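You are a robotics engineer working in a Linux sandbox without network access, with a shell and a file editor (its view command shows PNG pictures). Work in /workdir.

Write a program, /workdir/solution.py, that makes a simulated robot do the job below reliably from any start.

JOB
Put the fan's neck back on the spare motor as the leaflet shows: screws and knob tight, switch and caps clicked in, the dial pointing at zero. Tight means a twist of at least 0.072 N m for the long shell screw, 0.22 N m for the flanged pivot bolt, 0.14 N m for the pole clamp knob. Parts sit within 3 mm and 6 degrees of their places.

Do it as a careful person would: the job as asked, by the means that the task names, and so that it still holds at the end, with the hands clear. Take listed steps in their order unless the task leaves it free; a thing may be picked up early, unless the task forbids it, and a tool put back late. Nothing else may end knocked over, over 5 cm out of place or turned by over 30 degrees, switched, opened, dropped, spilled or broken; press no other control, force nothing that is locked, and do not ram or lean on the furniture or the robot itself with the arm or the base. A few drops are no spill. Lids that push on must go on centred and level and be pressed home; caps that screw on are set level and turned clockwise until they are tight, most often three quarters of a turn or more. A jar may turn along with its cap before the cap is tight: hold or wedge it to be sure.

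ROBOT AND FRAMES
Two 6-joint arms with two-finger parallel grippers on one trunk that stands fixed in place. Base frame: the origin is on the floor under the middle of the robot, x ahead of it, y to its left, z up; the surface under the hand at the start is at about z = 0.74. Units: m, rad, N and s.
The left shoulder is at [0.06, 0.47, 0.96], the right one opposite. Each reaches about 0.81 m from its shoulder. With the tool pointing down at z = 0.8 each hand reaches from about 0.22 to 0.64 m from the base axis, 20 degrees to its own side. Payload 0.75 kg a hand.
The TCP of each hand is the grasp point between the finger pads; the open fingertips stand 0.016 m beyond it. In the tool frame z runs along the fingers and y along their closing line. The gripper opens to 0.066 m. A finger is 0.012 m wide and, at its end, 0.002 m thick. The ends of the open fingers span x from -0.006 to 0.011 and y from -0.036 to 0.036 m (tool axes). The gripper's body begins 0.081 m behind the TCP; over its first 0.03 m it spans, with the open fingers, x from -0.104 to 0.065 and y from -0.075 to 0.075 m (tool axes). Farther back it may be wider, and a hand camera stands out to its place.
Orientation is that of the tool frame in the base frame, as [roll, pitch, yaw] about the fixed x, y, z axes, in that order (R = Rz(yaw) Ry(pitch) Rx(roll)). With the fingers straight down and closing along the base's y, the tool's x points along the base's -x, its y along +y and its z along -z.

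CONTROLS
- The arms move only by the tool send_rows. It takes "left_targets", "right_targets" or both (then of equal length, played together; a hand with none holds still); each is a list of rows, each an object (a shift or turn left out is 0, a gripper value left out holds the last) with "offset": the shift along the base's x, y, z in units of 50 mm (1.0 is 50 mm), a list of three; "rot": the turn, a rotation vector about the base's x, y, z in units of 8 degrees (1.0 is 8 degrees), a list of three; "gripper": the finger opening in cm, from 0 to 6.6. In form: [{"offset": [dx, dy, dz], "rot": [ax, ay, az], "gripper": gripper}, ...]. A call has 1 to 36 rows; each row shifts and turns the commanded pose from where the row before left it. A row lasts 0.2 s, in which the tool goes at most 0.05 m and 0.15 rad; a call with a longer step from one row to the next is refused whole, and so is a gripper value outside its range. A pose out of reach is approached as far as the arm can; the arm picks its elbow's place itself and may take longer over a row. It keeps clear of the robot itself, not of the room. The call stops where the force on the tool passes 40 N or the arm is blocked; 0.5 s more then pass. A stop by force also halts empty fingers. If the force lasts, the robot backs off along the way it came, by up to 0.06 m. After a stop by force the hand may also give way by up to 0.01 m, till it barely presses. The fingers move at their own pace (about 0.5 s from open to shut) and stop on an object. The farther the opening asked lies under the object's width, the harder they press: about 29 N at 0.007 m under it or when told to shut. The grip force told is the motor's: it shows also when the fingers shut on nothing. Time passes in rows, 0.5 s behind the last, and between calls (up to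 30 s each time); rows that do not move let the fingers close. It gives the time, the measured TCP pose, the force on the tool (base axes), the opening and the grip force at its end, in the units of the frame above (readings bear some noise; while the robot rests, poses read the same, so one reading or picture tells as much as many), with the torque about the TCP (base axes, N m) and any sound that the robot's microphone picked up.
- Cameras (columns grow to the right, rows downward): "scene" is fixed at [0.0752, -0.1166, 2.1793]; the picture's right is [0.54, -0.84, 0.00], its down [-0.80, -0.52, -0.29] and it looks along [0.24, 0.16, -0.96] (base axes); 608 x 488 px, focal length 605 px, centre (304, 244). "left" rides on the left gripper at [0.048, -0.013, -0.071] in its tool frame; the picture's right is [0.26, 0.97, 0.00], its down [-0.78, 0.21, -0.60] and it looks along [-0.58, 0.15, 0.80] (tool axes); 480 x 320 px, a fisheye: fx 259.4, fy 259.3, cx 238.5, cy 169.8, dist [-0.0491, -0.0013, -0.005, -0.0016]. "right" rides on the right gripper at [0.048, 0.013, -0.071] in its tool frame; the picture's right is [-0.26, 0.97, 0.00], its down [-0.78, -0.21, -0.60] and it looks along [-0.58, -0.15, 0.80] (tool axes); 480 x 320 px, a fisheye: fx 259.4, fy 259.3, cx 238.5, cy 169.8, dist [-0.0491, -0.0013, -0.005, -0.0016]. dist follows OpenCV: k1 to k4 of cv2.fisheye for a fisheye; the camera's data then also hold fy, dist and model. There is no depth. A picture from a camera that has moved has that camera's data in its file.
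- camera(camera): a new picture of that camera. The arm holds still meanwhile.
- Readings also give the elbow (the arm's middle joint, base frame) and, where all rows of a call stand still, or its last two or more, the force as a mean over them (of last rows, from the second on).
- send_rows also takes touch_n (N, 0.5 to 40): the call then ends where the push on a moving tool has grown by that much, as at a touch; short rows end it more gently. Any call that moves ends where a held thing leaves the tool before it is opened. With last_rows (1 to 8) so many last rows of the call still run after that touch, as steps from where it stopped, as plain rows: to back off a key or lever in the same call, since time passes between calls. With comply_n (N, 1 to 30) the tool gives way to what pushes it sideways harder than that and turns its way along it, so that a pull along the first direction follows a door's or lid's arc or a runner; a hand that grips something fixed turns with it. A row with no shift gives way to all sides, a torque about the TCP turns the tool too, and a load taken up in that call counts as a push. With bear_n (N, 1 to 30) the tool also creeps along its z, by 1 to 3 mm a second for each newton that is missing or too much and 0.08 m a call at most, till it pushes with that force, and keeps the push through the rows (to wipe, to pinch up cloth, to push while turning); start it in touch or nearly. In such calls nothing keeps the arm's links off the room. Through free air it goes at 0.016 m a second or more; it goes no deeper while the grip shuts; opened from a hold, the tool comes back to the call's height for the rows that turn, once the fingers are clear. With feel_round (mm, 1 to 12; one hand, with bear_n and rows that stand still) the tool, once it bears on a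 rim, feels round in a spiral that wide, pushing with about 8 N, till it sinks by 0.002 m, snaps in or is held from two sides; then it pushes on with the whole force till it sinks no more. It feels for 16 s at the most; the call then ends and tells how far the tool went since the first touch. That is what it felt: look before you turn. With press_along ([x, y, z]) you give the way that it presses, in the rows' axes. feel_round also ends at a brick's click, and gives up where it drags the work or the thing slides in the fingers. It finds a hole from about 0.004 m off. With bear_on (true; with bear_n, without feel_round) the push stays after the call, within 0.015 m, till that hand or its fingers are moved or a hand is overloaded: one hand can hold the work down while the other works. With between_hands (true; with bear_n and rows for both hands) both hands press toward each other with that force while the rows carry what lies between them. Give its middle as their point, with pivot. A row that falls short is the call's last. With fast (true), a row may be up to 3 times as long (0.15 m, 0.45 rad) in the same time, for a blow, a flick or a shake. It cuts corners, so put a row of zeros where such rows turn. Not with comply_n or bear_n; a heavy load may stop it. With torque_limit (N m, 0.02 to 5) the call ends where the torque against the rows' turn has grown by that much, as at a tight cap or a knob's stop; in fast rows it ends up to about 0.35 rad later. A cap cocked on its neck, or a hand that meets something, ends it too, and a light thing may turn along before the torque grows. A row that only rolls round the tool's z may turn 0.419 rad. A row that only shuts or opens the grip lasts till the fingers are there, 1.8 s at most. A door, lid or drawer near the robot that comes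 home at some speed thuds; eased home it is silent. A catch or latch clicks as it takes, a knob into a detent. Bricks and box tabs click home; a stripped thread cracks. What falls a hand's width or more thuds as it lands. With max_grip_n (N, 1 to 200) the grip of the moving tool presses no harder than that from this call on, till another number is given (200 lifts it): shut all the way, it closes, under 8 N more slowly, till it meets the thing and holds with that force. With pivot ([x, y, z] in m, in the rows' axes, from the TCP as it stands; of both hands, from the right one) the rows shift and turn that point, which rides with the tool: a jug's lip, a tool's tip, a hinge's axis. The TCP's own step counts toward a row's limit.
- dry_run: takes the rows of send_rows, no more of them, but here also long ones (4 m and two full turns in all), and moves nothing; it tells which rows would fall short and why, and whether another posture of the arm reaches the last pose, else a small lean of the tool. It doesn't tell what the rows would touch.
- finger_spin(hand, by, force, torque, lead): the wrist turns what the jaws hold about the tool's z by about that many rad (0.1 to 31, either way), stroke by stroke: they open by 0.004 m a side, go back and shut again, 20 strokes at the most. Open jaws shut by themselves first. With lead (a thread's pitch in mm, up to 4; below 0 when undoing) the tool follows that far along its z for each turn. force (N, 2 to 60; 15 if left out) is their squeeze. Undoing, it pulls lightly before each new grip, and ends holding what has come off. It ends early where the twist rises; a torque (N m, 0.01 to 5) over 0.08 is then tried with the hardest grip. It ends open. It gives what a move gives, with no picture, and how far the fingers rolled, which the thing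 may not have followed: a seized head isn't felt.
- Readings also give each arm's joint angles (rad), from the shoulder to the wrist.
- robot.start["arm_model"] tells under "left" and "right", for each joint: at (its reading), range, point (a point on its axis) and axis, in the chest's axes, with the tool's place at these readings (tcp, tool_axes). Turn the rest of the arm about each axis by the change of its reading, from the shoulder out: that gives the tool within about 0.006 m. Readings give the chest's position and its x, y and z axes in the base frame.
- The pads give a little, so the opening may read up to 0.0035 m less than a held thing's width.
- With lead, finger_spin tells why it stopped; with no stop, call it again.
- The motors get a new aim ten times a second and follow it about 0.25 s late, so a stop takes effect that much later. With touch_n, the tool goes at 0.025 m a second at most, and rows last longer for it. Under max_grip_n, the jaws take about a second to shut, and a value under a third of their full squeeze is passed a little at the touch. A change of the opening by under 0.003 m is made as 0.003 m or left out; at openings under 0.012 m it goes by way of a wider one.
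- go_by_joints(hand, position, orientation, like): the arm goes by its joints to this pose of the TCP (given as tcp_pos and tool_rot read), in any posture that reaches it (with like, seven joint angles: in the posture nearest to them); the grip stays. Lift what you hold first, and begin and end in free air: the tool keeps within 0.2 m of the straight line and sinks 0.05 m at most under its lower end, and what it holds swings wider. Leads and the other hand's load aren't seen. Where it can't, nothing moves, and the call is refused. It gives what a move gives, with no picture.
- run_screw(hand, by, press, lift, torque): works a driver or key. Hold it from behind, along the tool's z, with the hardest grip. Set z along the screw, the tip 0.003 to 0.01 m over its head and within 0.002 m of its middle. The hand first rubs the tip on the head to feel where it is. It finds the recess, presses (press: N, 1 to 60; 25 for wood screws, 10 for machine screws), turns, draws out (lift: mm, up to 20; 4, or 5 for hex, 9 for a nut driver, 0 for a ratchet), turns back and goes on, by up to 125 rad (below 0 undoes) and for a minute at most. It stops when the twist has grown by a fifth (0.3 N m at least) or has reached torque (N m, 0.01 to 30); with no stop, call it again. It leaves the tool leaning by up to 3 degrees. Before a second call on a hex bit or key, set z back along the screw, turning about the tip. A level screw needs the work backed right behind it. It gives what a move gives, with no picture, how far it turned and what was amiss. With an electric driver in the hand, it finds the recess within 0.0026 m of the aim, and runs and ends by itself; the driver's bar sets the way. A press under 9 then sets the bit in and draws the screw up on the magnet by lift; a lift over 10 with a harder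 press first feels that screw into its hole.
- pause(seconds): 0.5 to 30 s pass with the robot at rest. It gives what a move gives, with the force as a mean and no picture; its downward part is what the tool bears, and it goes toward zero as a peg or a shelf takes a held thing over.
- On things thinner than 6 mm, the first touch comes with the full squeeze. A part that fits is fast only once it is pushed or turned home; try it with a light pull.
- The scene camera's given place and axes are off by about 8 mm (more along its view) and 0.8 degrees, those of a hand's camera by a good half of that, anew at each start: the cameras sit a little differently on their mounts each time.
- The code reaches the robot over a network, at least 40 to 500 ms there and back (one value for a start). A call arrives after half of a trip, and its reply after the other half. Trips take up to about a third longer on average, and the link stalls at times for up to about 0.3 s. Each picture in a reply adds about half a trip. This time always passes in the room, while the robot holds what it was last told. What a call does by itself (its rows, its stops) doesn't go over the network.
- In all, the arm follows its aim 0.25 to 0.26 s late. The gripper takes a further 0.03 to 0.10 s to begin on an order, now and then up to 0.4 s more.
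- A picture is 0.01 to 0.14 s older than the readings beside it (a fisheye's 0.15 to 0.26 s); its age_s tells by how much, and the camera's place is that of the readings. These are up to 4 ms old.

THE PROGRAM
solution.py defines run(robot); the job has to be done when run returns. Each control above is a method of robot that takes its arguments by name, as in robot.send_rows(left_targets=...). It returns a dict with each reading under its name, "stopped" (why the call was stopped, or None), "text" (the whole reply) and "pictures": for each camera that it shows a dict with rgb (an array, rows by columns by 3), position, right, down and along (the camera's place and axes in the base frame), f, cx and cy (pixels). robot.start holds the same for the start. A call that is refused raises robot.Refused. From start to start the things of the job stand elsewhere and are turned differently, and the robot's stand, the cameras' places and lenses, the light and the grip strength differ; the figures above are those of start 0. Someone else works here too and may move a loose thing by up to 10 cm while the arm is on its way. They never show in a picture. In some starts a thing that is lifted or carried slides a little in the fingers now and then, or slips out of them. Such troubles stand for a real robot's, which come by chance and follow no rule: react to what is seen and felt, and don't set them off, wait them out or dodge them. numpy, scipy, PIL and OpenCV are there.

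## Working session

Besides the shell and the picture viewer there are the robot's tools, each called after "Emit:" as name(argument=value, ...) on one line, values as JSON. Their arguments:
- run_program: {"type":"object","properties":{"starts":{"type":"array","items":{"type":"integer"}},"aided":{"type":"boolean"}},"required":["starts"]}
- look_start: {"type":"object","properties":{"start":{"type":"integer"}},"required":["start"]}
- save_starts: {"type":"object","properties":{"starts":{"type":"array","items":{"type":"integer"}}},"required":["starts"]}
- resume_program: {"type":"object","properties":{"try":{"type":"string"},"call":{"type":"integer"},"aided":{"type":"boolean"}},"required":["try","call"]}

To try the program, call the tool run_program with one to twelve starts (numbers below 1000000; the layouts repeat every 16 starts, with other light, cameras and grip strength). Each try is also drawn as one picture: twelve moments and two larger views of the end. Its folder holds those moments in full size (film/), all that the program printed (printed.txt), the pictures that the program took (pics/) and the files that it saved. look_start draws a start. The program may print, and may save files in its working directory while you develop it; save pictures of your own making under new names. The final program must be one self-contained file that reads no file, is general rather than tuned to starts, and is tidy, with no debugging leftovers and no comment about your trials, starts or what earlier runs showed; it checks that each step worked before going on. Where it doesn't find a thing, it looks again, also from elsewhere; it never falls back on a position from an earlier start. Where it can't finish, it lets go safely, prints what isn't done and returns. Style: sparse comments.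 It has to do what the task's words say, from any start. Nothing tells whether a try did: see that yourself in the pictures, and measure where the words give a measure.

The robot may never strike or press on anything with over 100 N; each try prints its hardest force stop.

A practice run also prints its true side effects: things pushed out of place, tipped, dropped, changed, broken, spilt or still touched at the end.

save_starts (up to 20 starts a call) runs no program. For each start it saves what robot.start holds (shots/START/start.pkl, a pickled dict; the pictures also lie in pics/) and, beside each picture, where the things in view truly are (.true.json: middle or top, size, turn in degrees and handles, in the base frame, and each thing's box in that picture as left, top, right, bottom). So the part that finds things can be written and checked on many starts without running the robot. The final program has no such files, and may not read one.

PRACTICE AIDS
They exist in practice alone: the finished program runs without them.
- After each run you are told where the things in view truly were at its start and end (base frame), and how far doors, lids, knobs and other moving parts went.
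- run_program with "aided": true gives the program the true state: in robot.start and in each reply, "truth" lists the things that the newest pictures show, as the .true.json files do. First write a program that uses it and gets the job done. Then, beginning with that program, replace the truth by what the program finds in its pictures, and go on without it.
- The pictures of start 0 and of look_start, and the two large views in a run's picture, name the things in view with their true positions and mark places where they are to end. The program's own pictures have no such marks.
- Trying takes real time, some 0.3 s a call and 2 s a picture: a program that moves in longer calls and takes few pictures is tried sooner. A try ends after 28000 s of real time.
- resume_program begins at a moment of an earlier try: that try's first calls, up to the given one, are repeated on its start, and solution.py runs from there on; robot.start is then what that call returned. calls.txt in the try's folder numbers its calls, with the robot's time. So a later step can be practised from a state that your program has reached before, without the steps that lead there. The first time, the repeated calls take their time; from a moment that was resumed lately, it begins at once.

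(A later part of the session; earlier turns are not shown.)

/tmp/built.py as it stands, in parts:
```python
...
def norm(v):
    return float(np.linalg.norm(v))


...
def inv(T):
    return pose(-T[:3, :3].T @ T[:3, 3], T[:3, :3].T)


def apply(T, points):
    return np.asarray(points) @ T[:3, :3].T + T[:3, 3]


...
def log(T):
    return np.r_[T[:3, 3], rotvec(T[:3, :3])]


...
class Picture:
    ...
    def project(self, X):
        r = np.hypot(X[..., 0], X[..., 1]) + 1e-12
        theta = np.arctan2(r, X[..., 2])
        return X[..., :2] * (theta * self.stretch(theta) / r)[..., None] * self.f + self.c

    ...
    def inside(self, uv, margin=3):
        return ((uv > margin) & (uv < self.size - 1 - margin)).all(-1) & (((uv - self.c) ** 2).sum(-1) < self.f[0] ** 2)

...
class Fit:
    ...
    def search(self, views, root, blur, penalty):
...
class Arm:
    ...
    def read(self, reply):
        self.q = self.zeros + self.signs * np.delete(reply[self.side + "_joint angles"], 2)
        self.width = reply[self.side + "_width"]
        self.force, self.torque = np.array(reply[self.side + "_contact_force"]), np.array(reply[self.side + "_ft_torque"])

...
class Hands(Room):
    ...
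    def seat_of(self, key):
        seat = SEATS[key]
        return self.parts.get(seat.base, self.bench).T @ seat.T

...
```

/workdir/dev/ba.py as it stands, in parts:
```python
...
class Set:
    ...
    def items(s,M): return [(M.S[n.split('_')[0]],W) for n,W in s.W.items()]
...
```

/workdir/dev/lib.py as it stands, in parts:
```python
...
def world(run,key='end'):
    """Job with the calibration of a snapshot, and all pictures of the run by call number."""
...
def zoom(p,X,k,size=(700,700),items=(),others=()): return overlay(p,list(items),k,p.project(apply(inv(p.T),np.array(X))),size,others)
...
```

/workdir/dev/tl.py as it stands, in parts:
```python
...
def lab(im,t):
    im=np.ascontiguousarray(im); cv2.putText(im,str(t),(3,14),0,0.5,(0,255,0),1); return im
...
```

View /workdir/v/a.png

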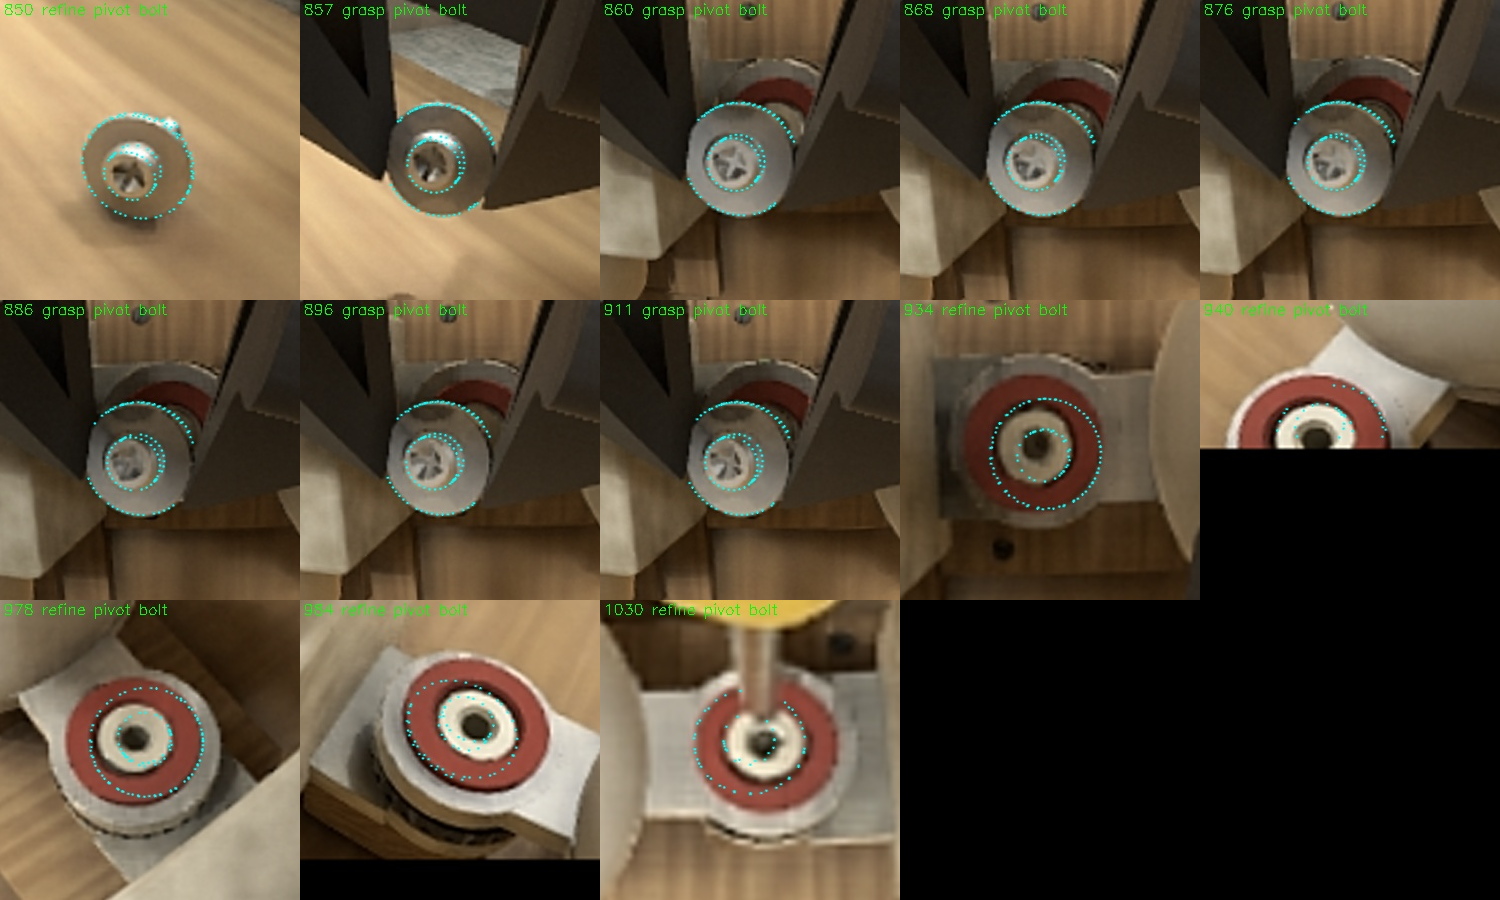

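```bash
cd /workdir; cat > dev/g12.py <<'EOF'
import glob,re,sys
for d in sorted(sum((glob.glob(f'/workdir/runs/{r}_*') for r in sys.argv[2:]),[])):
    L=open(d+'/log.txt').read().split('\n'); on=False; out=[]; last=''
    for l in L:
        m=re.search(r'(\d+) \d+s (.*)',l)
        if not m: continue
        t=m.group(2)
        if t.startswith('STEP'): on=t.split()[1]==sys.argv[1]
        if not on: continue
        if t.startswith('route'): out.append('|'+' '.join(t.split()[-10:]).replace('tilt ','t').replace('slope ','s').replace(' w ',' w').split(' open')[0].replace('left ','L').replace('right ','R').replace('direct','d').replace('via','v'))
        if t.startswith('grasp'):
            g=re.search(r'tilt (\d+)/(\d+)',t); last=g.group(1)+'/'+g.group(2) if g else ''
        if t.startswith('inserted'): out.append('[%s z%s]'%(last,t.split()[1].split(',')[2].split('.')[0]))
        if t.startswith('TROUBLE'): out.append('!')
    if out: print(d[-12:],' '.join(out))
EOF
python dev/g12.py bolt 038 039 040 041 042 | cut -c1-230
```

```text
038_start129 |Ld t41 s-0 w21 ! |Rv t4 s3 w21 |Ld t41 s0 w21 [1/1 z9]
038_start133 ! ! ! !
038_start136 |Rv t4 s-1 w21 |Ld t41 s-0 w21 [4/3 z21] [1/5 z22] [0/5 z5]
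038_start138 |Ld t41 s-0 w21 [1/1 z4]
038_start139 |Rv t11 s2 w5 |Ld t41 s0 w21 [5/5 z5]
038_start141 |Rd t34 s0 w21 [3/3 z6]
038_start142 |Rv t4 s-1 w5 ! |Rv t4 s-0 w5 |Ld t34 s0 w21 [2/2 z23] [1/3 z6]
038_start143 |Rv t17 s-0 w8 |Ld t41 s1 w21 [3/3 z5]
040_start160 |Ld t41 s1 w21 [1/3 z5]
040_start161 |Ld t41 s-0 w21 [1/5 z22] [1/5 z22] [1/3 z5]
040_start162 |Lv t33 s2 w8 |Ld t41 s3 w21 [4/3 z5]
040_start163 |Rv t34 s-25 w8 ! |Rv t41 s-2 w21 |Ld t41 s-1 w21 [2/2 z7]
040_start164 |Ld t41 s-2 w21 [2/0 z6]
040_start166 |Lv t43 s-5 w8 ! |Rv t42 s-13 w8 |Ld t41 s-0 w21 [2/5 z16] [1/12 z24] [1/12 z25] [2/12 z25] [3/12 z24] [1/11 z24] [2/11 z24] [2/11 z23] [1/10 z24] [1/11 z24] [0/10 z24] [1/10 z24] |Ld t41 s-3 w21 [3/3 z22] [2/1 z6]
040_start167 |Rv t45 s-0 w5 |Rv t4 s2 w21 |Ld t41 s-0 w21 [2/2 z6]
040_start168 |Rv t4 s-1 w21 |Ld t41 s0 w21 [2/4 z23] [1/5 z22] [1/5 z21] [1/4 z5]
040_start169 |Rv t4 s2 w21 |Ld t41 s1 w21 [3/4 z23] [2/5 z22] [1/6 z21] [0/7 z22] [0/6 z5]
040_start172 |Ld t40 s-1 w21 [8/10 z6]
040_start173 |Rd t34 s0 w21 ! |Rd t34 s1 w21 ! !
041_start170 |Ld t33 s0 w21 [1/1 z21] [1/1 z11]
041_start171 |Lv t3 s0 w8 |Ld t34 s0 w21 [2/2 z12]
041_start174 |Rv t4 s-0 w5 ! |Rv t11 s1 w5 |Ld t34 s1 w21 [3/4 z23] [2/2 z12]
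041_start175 |Rv t17 s-0 w8 |Ld t34 s-3 w21 [0/4 z11]
041_start176 |Ld t33 s-0 w21 [0/3 z12]
041_start188 |Lv t10 s-1 w21 ! |Rv t4 s2 w21 |Ld t34 s1 w21 [5/4 z12]
041_start189 |Rd t34 s0 w21 [2/5 z10]
041_start229 |Ld t41 s0 w21 [2/1 z12]
042_start183 |Rv t45 s-0 w5 |Ld t41 s2 w21 [0/8 z22] [1/8 z23] [1/7 z23] [0/7 z22] [0/7 z10]
042_start184 |Rv t4 s-0 w21 |Ld t34 s-1 w21 [2/4 z12]
042_start185 |Rv t4 s2 w21 |Ld t34 s1 w21 [1/4 z23] [0/5 z22] [0/5 z12]
042_start186 |Ld t34 s-0 w21 [1/2 z11]
042_start187 |Lv t2 s0 w8 |Ld t34 s-0 w21 [1/2 z12]
042_start190 |Rv t4 s-0 w5 ! |Rv t12 s1 w5 ! |Rv t0 s-0 w8 |Ld t33 s-0 w21 [1/2 z12]
042_start191 |Rv t16 s-1 w8 |Ld t34 s-2 w21 [3/5 z11]
042_start192 |Ld t33 s0 w21 [3/2 z12]
042_start194 |Ld t41 s-2 w21 [3/2 z11]
042_start195 |Rv t24 s-15 w8 ! |Ld t33 s2 w21 [1/6 z22] [0/6 z22] [0/6 z22] [1/9 z22] [1/11 z22] !
042_start204 |Ld t43 s0 w21 [4/7 z12]
```

```bash
cd /workdir/dev; W=170 ./L 042_start190 "STEP dial" | head -60;  W=170 ./L 042_start190 "STEP switch" "STEP terminal" | head -50
```

```text
1871 2387s STEP dial real 2604 cpu 141
1871 2387s route dial 0.03 right via tilt 1 slope -0 w 6 open 13
1876 2398s refine dial n 307 score 0.45 moved -0.3,-0.3,-0.4 0.1,0.2,1.1 est-true 0.5,0.2,0.7 tilt 0/0 yaw 96/-84.0
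1885 2407s gripped 1.8,0.4,0.9 rot 0.5,-0.2,0.1 F -9.6,-9.4,4.0 w 6.7 z 32.2
1887 2408s grasp dial n 194 score 0.45 moved -0.1,0.4,0.1 1.4,0.2,-0.1 est-true 0.3,0.2,-0.2 tilt 2/1 yaw 96/-84.0
1902 2423s refine dial n 309 score 0.45 moved -0.0,-0.9,-0.0 0.0,0.0,0.5 est-true 0.3,-0.3,0.4 tilt 0/0 yaw 90/-90.0
1902 2423s route dial 0.01 left direct tilt 0 slope -0 w 6 open 13
1907 2435s refine dial n 324 score 0.44 moved 0.8,0.6,-0.2 -0.2,0.5,0.7 est-true 1.0,0.3,0.3 tilt 1/0 yaw 91/-90.0
1916 2443s gripped 1.6,-1.4,0.4 rot -0.4,-0.2,-0.1 F -1.8,4.2,4.9 w 6.7 z 31.3
1918 2445s grasp dial n 213 score 0.40 moved 0.1,1.0,-0.2 0.6,-0.9,0.4 est-true 0.3,0.0,0.2 tilt 1/0 yaw 91/-89.0
1921 2449s grasp dial n 218 score 0.42 moved 0.0,0.1,-0.2 -0.9,0.2,-0.0 est-true 0.5,0.9,-0.7 tilt 1/1 yaw 90/-91.0
1921 2449s refine upper shell n 277 score 0.62 moved 0.4,0.9,-0.0 -0.1,-0.1,0.2 est-true 0.4,0.9,0.3 tilt 0/0 yaw -1/-91.0
1932 2459s inserted 0.6,-1.3,1.1 rot 0.1,-0.1,-0.3 F 2.6,-3.2,9.5 w 6.7 z 139.5
1939 2464s inserted 0.1,-0.6,-0.9 rot 0.4,0.2,-0.3 F -8.1,6.6,0.9 w 6.7 z 137.5
1943 2469s refine dial n 325 score 0.42 moved -0.3,-0.3,-0.8 -0.1,0.1,0.1 est-true 0.1,0.4,-0.6 tilt 0/0 yaw 90/-91.0
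1943 2469s refine dial n 325 score 0.44 moved -0.2,-0.5,-1.1 0.1,1.8,-0.0 est-true 0.2,0.2,-1.0 tilt 2/0 yaw 89/-91.0
1958 2484s inserted 1.7,-1.5,-0.1 rot -0.4,-0.8,-0.2 F -13.0,10.1,4.8 w 0.0 z 144.9
1961 2488s route dial 0.02 left direct tilt 0 slope -0 w 6 open 13
1964 2491s refine dial n 323 score 0.44 moved 0.2,-0.6,0.1 -0.3,0.6,-2.2 est-true 0.3,-0.3,-0.5 tilt 1/0 yaw 87/-92.0
1975 2502s gripped -0.4,0.2,0.6 rot -0.0,0.1,-0.0 F -1.6,-0.3,4.8 w 6.7 z 137.6
1977 2503s grasp dial n 208 score 0.41 moved 0.2,0.5,-0.2 -0.8,-1.1,0.2 est-true 0.3,1.0,-0.2 tilt 1/0 yaw 87/-93.0
1980 2505s grasp dial n 207 score 0.43 moved 0.0,0.0,-0.1 -0.4,-0.2,-0.0 est-true 0.2,-0.3,-0.6 tilt 1/1 yaw 89/-91.0
1980 2505s refine upper shell n 297 score 0.57 moved -0.9,-0.9,0.0 -0.3,0.1,-0.1 est-true -0.5,-0.0,0.3 tilt 0/0 yaw -1/-91.0
1996 2519s inserted 0.8,-0.4,0.6 rot 0.4,-0.4,-0.2 F 8.9,-7.0,8.6 w 6.7 z 138.8
2002 2524s inserted 0.3,0.3,-2.3 rot 0.4,-0.4,0.0 F 9.9,-10.1,4.0 w 6.7 z 135.9
2006 2529s refine dial n 326 score 0.45 moved 0.5,-0.0,-0.3 -0.5,0.9,0.3 est-true 0.1,-0.3,-0.3 tilt 1/0 yaw 90/-91.0
2006 2529s refine dial n 326 score 0.41 moved 0.6,-0.4,-0.6 1.4,1.4,0.5 est-true 0.2,-0.7,-0.6 tilt 2/0 yaw 90/-91.0
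2023 2547s inserted 1.0,-1.6,-0.6 rot -0.4,-0.5,-0.3 F -11.4,9.9,5.6 w 0.0 z 144.2
2026 2551s route dial 0.05 left direct tilt 1 slope -1 w 6 open 13
2029 2554s refine dial n 322 score 0.46 moved 0.4,-0.2,0.1 -0.1,0.3,-1.5 est-true 0.5,0.5,-0.2 tilt 2/0 yaw 88/-92.0
2041 2565s gripped 0.4,-1.5,0.2 rot -0.4,-0.2,0.3 F -1.3,1.0,6.3 w 6.7 z 137.7
2043 2566s grasp dial n 213 score 0.48 moved 0.2,0.1,-0.1 0.2,-0.8,0.3 est-true -0.2,0.0,0.0 tilt 1/1 yaw 88/-92.0
2046 2568s grasp dial n 212 score 0.43 moved 0.0,0.0,-0.0 0.1,-0.2,0.1 est-true 0.8,0.5,-0.1 tilt 0/1 yaw 89/-91.0
2046 2568s refine upper shell n 272 score 0.59 moved 0.1,0.7,0.1 -0.1,-0.1,-0.0 est-true -0.4,0.6,0.4 tilt 0/0 yaw -1/-91.0
2058 2579s inserted 1.5,-1.1,1.1 rot 0.1,-0.1,-0.1 F 4.6,-3.6,10.3 w 6.7 z 139.1
2064 2584s inserted 1.6,0.2,-1.6 rot 0.4,0.2,-0.2 F -13.7,11.5,8.0 w 6.7 z 136.4
2068 2589s refine dial n 327 score 0.46 moved 1.5,-0.4,-0.5 -0.2,0.9,0.0 est-true 1.2,0.9,-0.4 tilt 1/0 yaw 89/-91.0
2068 2589s refine dial n 301 score 0.40 moved 1.4,-0.4,-0.7 0.1,-0.8,-0.8 est-true 1.1,0.9,-0.5 tilt 1/0 yaw 89/-91.0
2083 2605s inserted 0.8,-1.2,-0.7 rot -0.9,-0.9,0.0 F 0.9,-1.0,7.1 w 0.0 z 144.3
2086 2609s route dial 0.05 left direct tilt 1 slope -1 w 6 open 13
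2089 2612s refine dial n 325 score 0.45 moved -0.3,-0.4,0.1 -0.2,0.2,-2.5 est-true 0.9,-0.5,-0.3 tilt 1/0 yaw 87/-94.0
2095 2619s gripped -1.1,0.8,-0.7 rot 0.4,0.3,0.3 F -0.2,2.3,3.5 w 7.0 z 136.6
2097 2620s grasp dial n 216 score 0.39 moved 0.2,0.2,-0.1 -1.2,-1.1,0.2 est-true 0.0,-0.5,0.1 tilt 2/0 yaw 87/-93.0
2100 2622s grasp dial n 216 score 0.39 moved 0.0,0.0,-0.1 -0.1,-0.3,-0.5 est-true 1.1,0.7,-0.1 tilt 0/1 yaw 89/-91.0
2100 2622s refine upper shell n 307 score 0.63 moved 0.2,0.3,-0.0 0.0,-0.0,0.1 est-true -0.2,0.9,0.3 tilt 0/0 yaw -0/-91.0
2108 2630s inserted 1.2,-1.0,1.4 rot -0.4,-0.4,0.1 F 4.5,-4.4,9.5 w 6.7 z 138.4
2116 2636s inserted 0.1,-0.6,-1.0 rot -0.3,-0.2,-0.1 F -5.9,4.8,1.9 w 6.7 z 136.0
2120 2641s refine dial n 325 score 0.45 moved -0.4,-0.5,-0.4 -0.6,1.0,0.5 est-true -0.5,0.0,-0.4 tilt 1/0 yaw 90/-91.0
2120 2641s refine dial n 325 score 0.42 moved -0.3,-0.9,-0.8 0.7,1.5,0.7 est-true -0.4,-0.3,-0.8 tilt 2/0 yaw 90/-91.0
2136 2657s inserted 1.5,-1.7,-0.1 rot -1.0,-0.7,0.1 F 6.9,-7.5,7.8 w 0.0 z 144.8
2139 2662s route dial 0.05 left direct tilt 1 slope -1 w 6 open 13
2142 2665s refine dial n 324 score 0.46 moved 1.2,-0.5,-0.3 -0.0,0.3,-2.2 est-true 0.7,-0.4,-0.6 tilt 2/0 yaw 88/-93.0
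2149 2672s gripped 0.0,0.5,-1.0 rot -0.0,-0.1,-0.2 F 6.9,-5.8,6.9 w 6.7 z 136.0
2151 2673s grasp dial n 217 score 0.40 moved 0.2,0.3,-0.1 -0.9,-0.7,-0.6 est-true -0.2,0.2,-0.6 tilt 2/1 yaw 87/-93.0
2154 2675s grasp dial n 211 score 0.39 moved -0.0,0.0,-0.0 -0.3,-0.1,-0.3 est-true 0.9,-0.1,0.0 tilt 0/2 yaw 89/-90.0
2154 2675s refine upper shell n 316 score 0.59 moved 0.1,-0.4,0.1 0.1,-0.0,-0.0 est-true -0.1,0.5,0.4 tilt 0/0 yaw -1/-91.0
2173 2692s inserted 0.7,-0.4,0.8 rot 0.5,-0.1,-0.1 F -1.9,1.1,9.0 w 6.7 z 137.4
2180 2697s inserted 0.5,-0.2,-0.9 rot 0.7,0.1,-0.2 F -8.1,8.4,4.5 w 6.7 z 135.7
2184 2702s refine dial n 326 score 0.40 moved 0.7,-0.5,-0.5 -0.2,0.1,0.7 est-true 0.7,-0.4,-0.4 tilt 0/0 yaw 90/-89.0
2184 2702s refine dial n 326 score 0.42 moved 0.6,-0.7,-1.0 -0.5,-1.0,0.3 est-true 0.6,-0.5,-0.9 tilt 1/0 yaw 90/-89.0
185 286s STEP switch real 382 cpu 36
185 286s route switch 1.81 left via tilt 25 slope -8 w 28 open 37
189 298s refine switch n 224 score 0.33 moved 0.1,0.4,-0.2 0.3,0.0,-1.9 est-true 0.3,0.4,0.2 tilt 90/90 yaw -102/-173.0
190 300s gripped -0.5,-0.1,0.1 rot -0.0,0.1,0.0 F -0.3,0.5,3.5 w 35.2 z 49.6
197 305s gripped -0.0,-0.9,1.1 rot -0.2,-0.1,-0.0 F 4.1,-4.5,-1.9 w 35.2 z 45.7
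201 309s gripped 0.7,0.6,0.2 rot 0.1,0.0,0.1 F 13.6,-19.0,-6.8 w 35.2 z 40.0
208 314s gripped 0.6,1.3,0.1 rot 0.3,0.1,0.1 F 1.5,-1.7,-5.7 w 35.2 z 34.9
221 325s gripped -0.7,3.0,-7.7 rot 0.8,0.4,0.0 F -7.5,10.2,4.6 w 0.0 z 17.4
221 325s TROUBLE the switch isn't in the fingers
236 358s rack 0.33 101
236 358s route switch 1.47 right direct tilt 37 slope -0 w 28 open 34
239 364s refine switch n 309 score 0.35 moved -0.0,0.1,-0.1 0.4,0.5,-0.5 est-true 0.4,1.1,0.1 tilt 89/90 yaw -41/-151.0
249 374s gripped -0.7,-0.3,-2.2 rot 0.7,0.1,-0.1 F -3.1,-5.2,4.0 w 27.0 z 20.3
251 376s grasp switch n 307 score 0.38 moved 0.4,0.0,-0.4 -1.0,-0.8,1.4 est-true -0.1,0.2,-0.1 tilt 90/90 yaw -81/115.0
252 378s TEXT stopped in row 4 (right hand): the held thing left the tool; the commanded pose is now the measured one
253 379s TROUBLE the right arm was stopped
269 410s rack 0.25 45
269 410s rack 0.31 83
269 410s route switch 3.02 left via tilt 12 slope 10 w 28 open 42
272 424s refine switch n 280 score 0.38 moved 0.2,-0.6,-0.1 0.6,-0.2,-0.5 est-true 0.1,0.6,0.0 tilt 90/90 yaw -119/-35.0
278 431s gripped -1.4,-1.0,-0.1 rot -0.1,0.3,-0.3 F -16.5,20.8,3.3 w 27.4 z 26.6
280 434s grasp switch n 339 score 0.28 moved -2.0,3.4,1.3 -6.4,0.3,-1.8 est-true 0.6,0.5,0.4 tilt 90/90 yaw -151/32.0
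293 451s refine switch n 351 score 0.31 moved -0.6,1.2,-0.0 0.0,-0.0,3.1 est-true -0.3,0.9,0.2 tilt 90/90 yaw -101/-180.0
293 451s route switch 1.56 right direct tilt 37 slope 0 w 28 open 34
298 466s refine switch n 330 score 0.31 moved -0.6,-1.2,-0.4 -1.1,0.6,0.2 est-true -0.8,-0.3,-0.2 tilt 91/90 yaw 62/-180.0
298 466s refine switch n 301 score 0.40 moved -16.6,-0.9,17.0 2.3,-88.8,0.0 est-true -17.4,-1.2,16.8 tilt 2/90 yaw -180/-180.0 REVERSED
298 466s route switch 0.09 left direct tilt 2 slope -2 w 28 open 34
303 476s refine switch n 304 score 0.19 moved 1.0,1.6,-0.1 0.2,-0.8,1.1 est-true -16.4,0.4,16.7 tilt 2/90 yaw -178/-180.0
310 484s gripped 0.8,-0.1,1.6 rot 0.4,-0.1,-0.2 F -2.5,4.9,6.7 w 28.9 z 32.7
312 485s grasp switch n 360 score 0.24 moved 1.9,2.1,2.6 0.5,9.8,0.4 est-true -14.0,0.0,19.5 tilt 11/102 yaw -179/-177.0
315 491s grasp switch n 345 score 0.24 moved -0.1,-0.0,0.3 0.3,-0.1,-0.3 est-true 0.3,-17.3,17.2 tilt 0/90 yaw -90/-131.0
315 491s refine lower shell n 1171 score 0.54 moved -0.2,0.1,0.0 0.1,0.2,-0.2 est-true -0.2,0.1,-0.1 tilt 0/0 yaw 0/-90.0
322 497s inserted 2.3,-1.6,14.0 rot -0.8,-0.5,0.0 F -0.5,0.5,8.4 w 28.5 z 99.4
324 498s grasp switch n 339 score 0.22 moved -0.1,-0.5,-0.6 1.6,-0.4,-0.2 est-true -0.2,-16.9,16.1 tilt 2/89 yaw -90/106.0
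324 498s refine lower shell n 1268 score 0.50 moved -0.1,1.2,0.2 -0.2,-0.1,0.0 est-true -0.2,1.3,-1.0 tilt 0/2 yaw 0/-90.0
331 504s inserted 3.3,-1.8,13.5 rot -0.3,-0.6,-0.4 F -10.6,10.3,8.9 w 28.1 z 99.6
333 505s grasp switch n 330 score 0.23 moved -0.0,-0.2,-0.3 1.0,-0.1,0.1 est-true -0.0,-17.3,17.1 tilt 1/90 yaw -90/157.0
333 505s refine lower shell n 1279 score 0.51 moved -0.6,0.6,0.3 0.5,0.1,-0.1 est-true 0.2,0.9,0.1 tilt 0/0 yaw 0/-90.0
342 513s inserted 4.1,-1.9,13.0 rot -0.2,-0.6,-0.0 F -5.7,5.2,9.5 w 28.1 z 99.4
344 514s grasp switch n 323 score 0.24 moved -0.1,-0.2,-0.2 1.0,-0.1,-0.2 est-true 0.9,-16.8,17.0 tilt 2/89 yaw -90/137.0
344 514s refine lower shell n 1242 score 0.50 moved -0.4,1.2,0.5 0.4,-0.0,-0.6 est-true -0.3,1.2,0.4 tilt 1/0 yaw -1/-91.0
353 522s inserted 2.3,-1.7,12.4 rot 0.1,-1.0,-0.1 F -0.9,0.0,9.9 w 27.8 z 99.3
355 522s grasp switch n 315 score 0.24 moved 0.0,-0.1,-0.1 0.2,-0.0,-0.1 est-true 0.5,-17.5,16.6 tilt 1/89 yaw -91/138.0
355 522s refine lower shell n 1216 score 0.51 moved 0.2,-0.1,-0.2 0.1,0.3,-0.1 est-true -0.1,1.1,-0.2 tilt 0/0 yaw -1/-91.0
366 532s inserted 1.9,-0.8,13.5 rot -1.1,0.1,0.3 F -10.1,10.4,8.1 w 27.8 z 99.8
368 532s grasp switch n 323 score 0.26 moved -0.0,-0.2,-0.3 1.1,-0.1,-0.1 est-true 0.6,-18.3,16.4 tilt 1/89 yaw -91/121.0
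368 532s refine lower shell n 1267 score 0.49 moved 1.0,-1.4,0.8 -0.6,-0.6,-0.1 est-true -0.2,0.8,-0.5 tilt 1/2 yaw -1/-91.0
380 543s inserted 2.5,-1.2,12.5 rot -0.4,-1.0,0.3 F -1.1,0.0,9.5 w 27.4 z 100.1
382 544s grasp switch n 316 score 0.22 moved 0.0,-0.1,-0.2 0.8,-0.2,-0.0 est-true -0.6,-18.1,17.0 tilt 1/90 yaw -91/101.0
382 544s refine lower shell n 1297 score 0.50 moved -0.7,-0.2,0.8 -0.5,-0.0,-0.1 est-true 0.2,-0.5,-0.1 tilt 1/2 yaw -1/-91.0
```

```bash
cd /workdir/dev; cat sw.py | head -20; W=170 ./L 042_start190 "STEP switch" "STEP terminal" | tail -32
```

```text
mk.py final [path] written
Run 038 (128 129 131 133 135 136 138-143 aided): OK 129,138,139,141,142,143; switch insertion loops 128,131,135,140; bolt 133; dial 136
fixed: switch stays (0,-90), same_side_up, mistaken
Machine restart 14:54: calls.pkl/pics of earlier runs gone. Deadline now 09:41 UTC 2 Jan
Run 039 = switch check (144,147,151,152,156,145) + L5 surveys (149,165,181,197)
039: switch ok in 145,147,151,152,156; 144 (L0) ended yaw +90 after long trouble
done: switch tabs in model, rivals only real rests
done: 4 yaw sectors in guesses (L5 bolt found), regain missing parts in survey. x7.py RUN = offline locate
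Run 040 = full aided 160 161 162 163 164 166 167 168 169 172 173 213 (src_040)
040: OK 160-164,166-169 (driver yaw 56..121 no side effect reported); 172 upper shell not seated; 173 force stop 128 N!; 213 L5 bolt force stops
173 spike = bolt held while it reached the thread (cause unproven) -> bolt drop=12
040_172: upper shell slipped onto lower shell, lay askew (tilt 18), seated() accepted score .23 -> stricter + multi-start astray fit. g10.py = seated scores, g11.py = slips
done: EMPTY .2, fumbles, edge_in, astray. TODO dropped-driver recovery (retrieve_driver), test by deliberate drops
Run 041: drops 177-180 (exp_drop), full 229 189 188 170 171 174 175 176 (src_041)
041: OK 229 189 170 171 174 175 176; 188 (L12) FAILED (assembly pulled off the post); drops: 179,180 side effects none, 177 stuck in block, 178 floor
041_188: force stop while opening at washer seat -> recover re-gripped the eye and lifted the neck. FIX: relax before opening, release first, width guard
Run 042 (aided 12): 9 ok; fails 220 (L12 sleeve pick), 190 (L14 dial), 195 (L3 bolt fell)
def swung(picture, tool, grasp, doubt, aside=4):
    """A held screw's grasp, swung about the pads till its shank ends where the picture shows it to end; and how well that agrees."""
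    pitches, yaws = (a.ravel() for a in np.meshgrid(np.arange(-40, 40.1, 0.5), np.arange(-aside, aside + 0.1, 0.4)))
    swings = pose(PAD) @ spun(0, yaws * DEG) @ spun(1, pitches * DEG) @ pose(-PAD)
    C = (inv(picture.T) @ tool @ swings @ grasp)[:, None, :3]
    tip, axis = C[..., 3], C[..., 2]
    across = unit(np.cross(tip, axis)) * 2.4 * MM
    ahead, arc = np.cross(across, axis), np.linspace(0, np.pi, 12)[:, None]
    shank = tip + axis * np.linspace(0, 34, 40)[:, None] * MM
    strengths, lengths = [], []
    for points in (shank + across, shank - across, tip + across * np.cos(arc) + ahead * np.sin(arc)):
        uv = picture.project(points)
        steps, middles = np.diff(uv, axis=1), (uv[:, 1:] + uv[:, :-1]) / 2
        strengths.append(sum(picture.support(middles, steps[..., ::-1] * [1, -1], blur) / 510 for blur in (0, 1)))
        lengths.append(np.linalg.norm(steps, axis=-1))
    usual = (strengths[0] + strengths[1])[:, 15:].mean(1).max() / 2
    merits = sum(((s - TAU * usual) * l).sum(1) * w for s, l, w in zip(strengths, lengths, (1, 1, WEND))) / usual
    merits -= PRI * np.log1p((pitches / doubt) ** 2)
    return swings[merits.argmax()] @ grasp, merits.max()
TAU,WEND,PRI=0.45,2,1.0
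395 554s grasp switch n 325 score 0.24 moved -0.0,-0.0,-0.1 0.2,0.1,0.0 est-true -1.3,-17.3,17.3 tilt 1/91 yaw -91/-102.0
395 554s refine lower shell n 1286 score 0.50 moved -0.6,0.4,0.1 -0.2,0.2,-0.0 est-true -0.4,-0.2,-0.6 tilt 1/1 yaw -1/-91.0
406 563s inserted 3.7,0.6,14.5 rot -2.9,1.2,0.4 F 1.3,-0.8,12.0 w 27.4 z 101.9
408 564s grasp switch n 327 score 0.25 moved -0.0,-0.0,-0.2 0.3,-0.5,-0.3 est-true 0.0,-16.7,16.9 tilt 1/90 yaw -91/-151.0
408 564s refine lower shell n 1289 score 0.51 moved 0.0,-0.3,0.0 0.1,-0.2,0.4 est-true -0.4,0.4,0.1 tilt 0/1 yaw -0/-90.0
416 571s inserted 1.8,-1.3,12.9 rot -0.4,-0.9,-0.3 F -9.0,7.5,10.2 w 27.4 z 100.5
418 572s grasp switch n 324 score 0.24 moved -0.0,-0.0,-0.0 0.0,0.3,0.1 est-true -0.2,-16.6,16.3 tilt 0/90 yaw -90/160.0
418 572s refine lower shell n 1292 score 0.49 moved 0.0,0.6,0.6 -0.7,-0.2,-0.1 est-true -0.3,0.9,-0.5 tilt 1/2 yaw -1/-91.0
425 578s inserted 2.0,-1.2,12.8 rot -0.2,-0.9,-0.3 F -2.7,4.3,10.0 w 27.0 z 100.9
427 578s grasp switch n 306 score 0.24 moved -0.0,-0.0,0.1 0.5,-0.1,0.2 est-true -0.3,-17.1,16.7 tilt 0/90 yaw -91/-175.0
427 578s refine lower shell n 1266 score 0.51 moved 0.5,-0.2,0.5 -0.5,-0.2,0.1 est-true 0.2,0.6,-0.4 tilt 1/2 yaw -1/-91.0
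438 588s inserted 2.5,-1.9,13.1 rot -0.6,-0.7,-0.2 F 5.2,-4.6,13.0 w 27.0 z 101.1
440 589s grasp switch n 306 score 0.18 moved 0.1,-0.0,-0.5 -1.8,-0.1,-0.4 est-true -0.3,-17.0,16.0 tilt 3/90 yaw -91/-167.0
440 589s refine lower shell n 1329 score 0.44 moved 0.5,-0.3,0.5 -1.0,-0.3,0.2 est-true 0.7,0.2,-1.3 tilt 1/4 yaw -0/-91.0
442 591s inserted 2.7,-1.3,12.2 rot -0.5,-0.9,-0.1 F 4.8,-4.6,14.6 w 27.0 z 100.3
455 607s refine switch n 347 score 0.26 moved 0.6,0.9,0.0 0.0,0.0,0.6 est-true -12.3,-11.6,16.8 tilt 0/90 yaw -134/-135.0
467 635s route switch 0.01 right via tilt 0 slope -0 w 28 open 34
470 645s refine switch n 335 score 0.33 moved -0.1,-0.1,-0.6 -0.3,-0.4,-0.2 est-true -0.2,0.4,0.9 tilt 90/90 yaw 152/-135.0
477 652s gripped 0.2,0.9,-0.3 rot 0.4,-0.1,0.3 F 0.6,1.6,5.2 w 27.0 z 27.6
479 653s grasp switch n 302 score 0.44 moved 0.4,-0.1,-1.0 -0.0,0.9,-1.3 est-true -0.2,-0.2,-0.8 tilt 90/90 yaw 10/-170.0
492 667s refine switch n 349 score 0.45 moved -0.9,0.3,0.0 0.0,0.0,0.2 est-true -0.0,0.1,0.2 tilt 90/90 yaw -56/-180.0
492 667s route switch 1.40 right direct tilt 38 slope 0 w 28 open 34
495 672s refine switch n 333 score 0.40 moved -0.5,-0.6,-0.5 -0.7,-0.5,1.4 est-true -0.6,-0.6,-0.3 tilt 90/90 yaw 125/-180.0
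503 680s gripped -0.6,-1.2,-2.3 rot -0.4,0.2,0.4 F -6.0,-6.1,3.7 w 27.0 z 19.8
505 682s grasp switch n 305 score 0.48 moved -1.2,-0.9,-2.9 1.9,4.7,-1.3 est-true -1.2,-0.3,-3.7 tilt 94/89 yaw -15/-29.0
508 689s grasp switch n 304 score 0.57 moved -0.1,-1.5,0.9 0.9,0.2,-1.5 est-true 1.1,1.9,-0.5 tilt 1/3 yaw -91/88.0
508 689s refine lower shell n 1474 score 0.46 moved 0.5,-1.4,-0.4 0.7,0.1,-0.3 est-true 1.3,-0.5,-0.2 tilt 0/0 yaw -1/-91.0
521 701s inserted 0.6,0.9,2.4 rot 0.2,0.3,0.2 F -10.3,-11.6,8.2 w 27.0 z 85.5
523 702s TEXT heard: snap
524 703s inserted 0.3,1.2,-0.0 rot 0.3,0.2,-0.0 F -1.5,0.2,3.1 w 27.0 z 83.1
527 707s RESULT switch est-true 1.0,1.5,-0.4 tilt 0/0 yaw -91/89.0
527 707s STEP terminal real 801 cpu 68
```

```bash
cd /workdir/dev; export OMP_NUM_THREADS=1 OPENBLAS_NUM_THREADS=1; cat > z1.py <<'EOF'
from lib import *
rows=[]
for s in (190,192,186):
    run=f'042_start{s}'; job,P=world(run,'upper'); L=open(f'/workdir/runs/{run}/log.txt').read()
    a=int(re.search(r'(\d+) \d+s STEP terminal',L).group(1)); b=int(re.search(r'(\d+) \d+s STEP screw1',L).group(1))
    X=apply(job.seat_of('switch'),[0,0,.038]); c=[]
    for n,p in P.items():
        if a-3<n<b-12:
            Y=apply(inv(p.T),X)
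            if Y[2]>0 and p.inside(p.project(Y),30): c.append((norm(Y),n))
    c=sorted(c)[:4]; print(s,c)
    ims=[lab(zoom(P[n],X,d*55,(400,440)),f'{s} {n}') for d,n in c]
    while len(ims)<4: ims.append(ims[0]*0)
    rows.append(np.hstack(ims))
cv2.imwrite('/workdir/v/a.png',np.vstack(rows))
EOF
python z1.py
```

```text
190 [(0.10118023443984003, 556), (0.12215324891365244, 620), (0.1295640960346681, 545), (0.14756340119844044, 600)]
192 [(0.09551286437057727, 325), (0.11969278928681257, 398), (0.1249919754406222, 305), (0.14296534732597962, 375)]
186 [(0.09719598393236552, 297), (0.1227325591824841, 357), (0.14850656314014984, 343), (0.1544356501668153, 426)]
```

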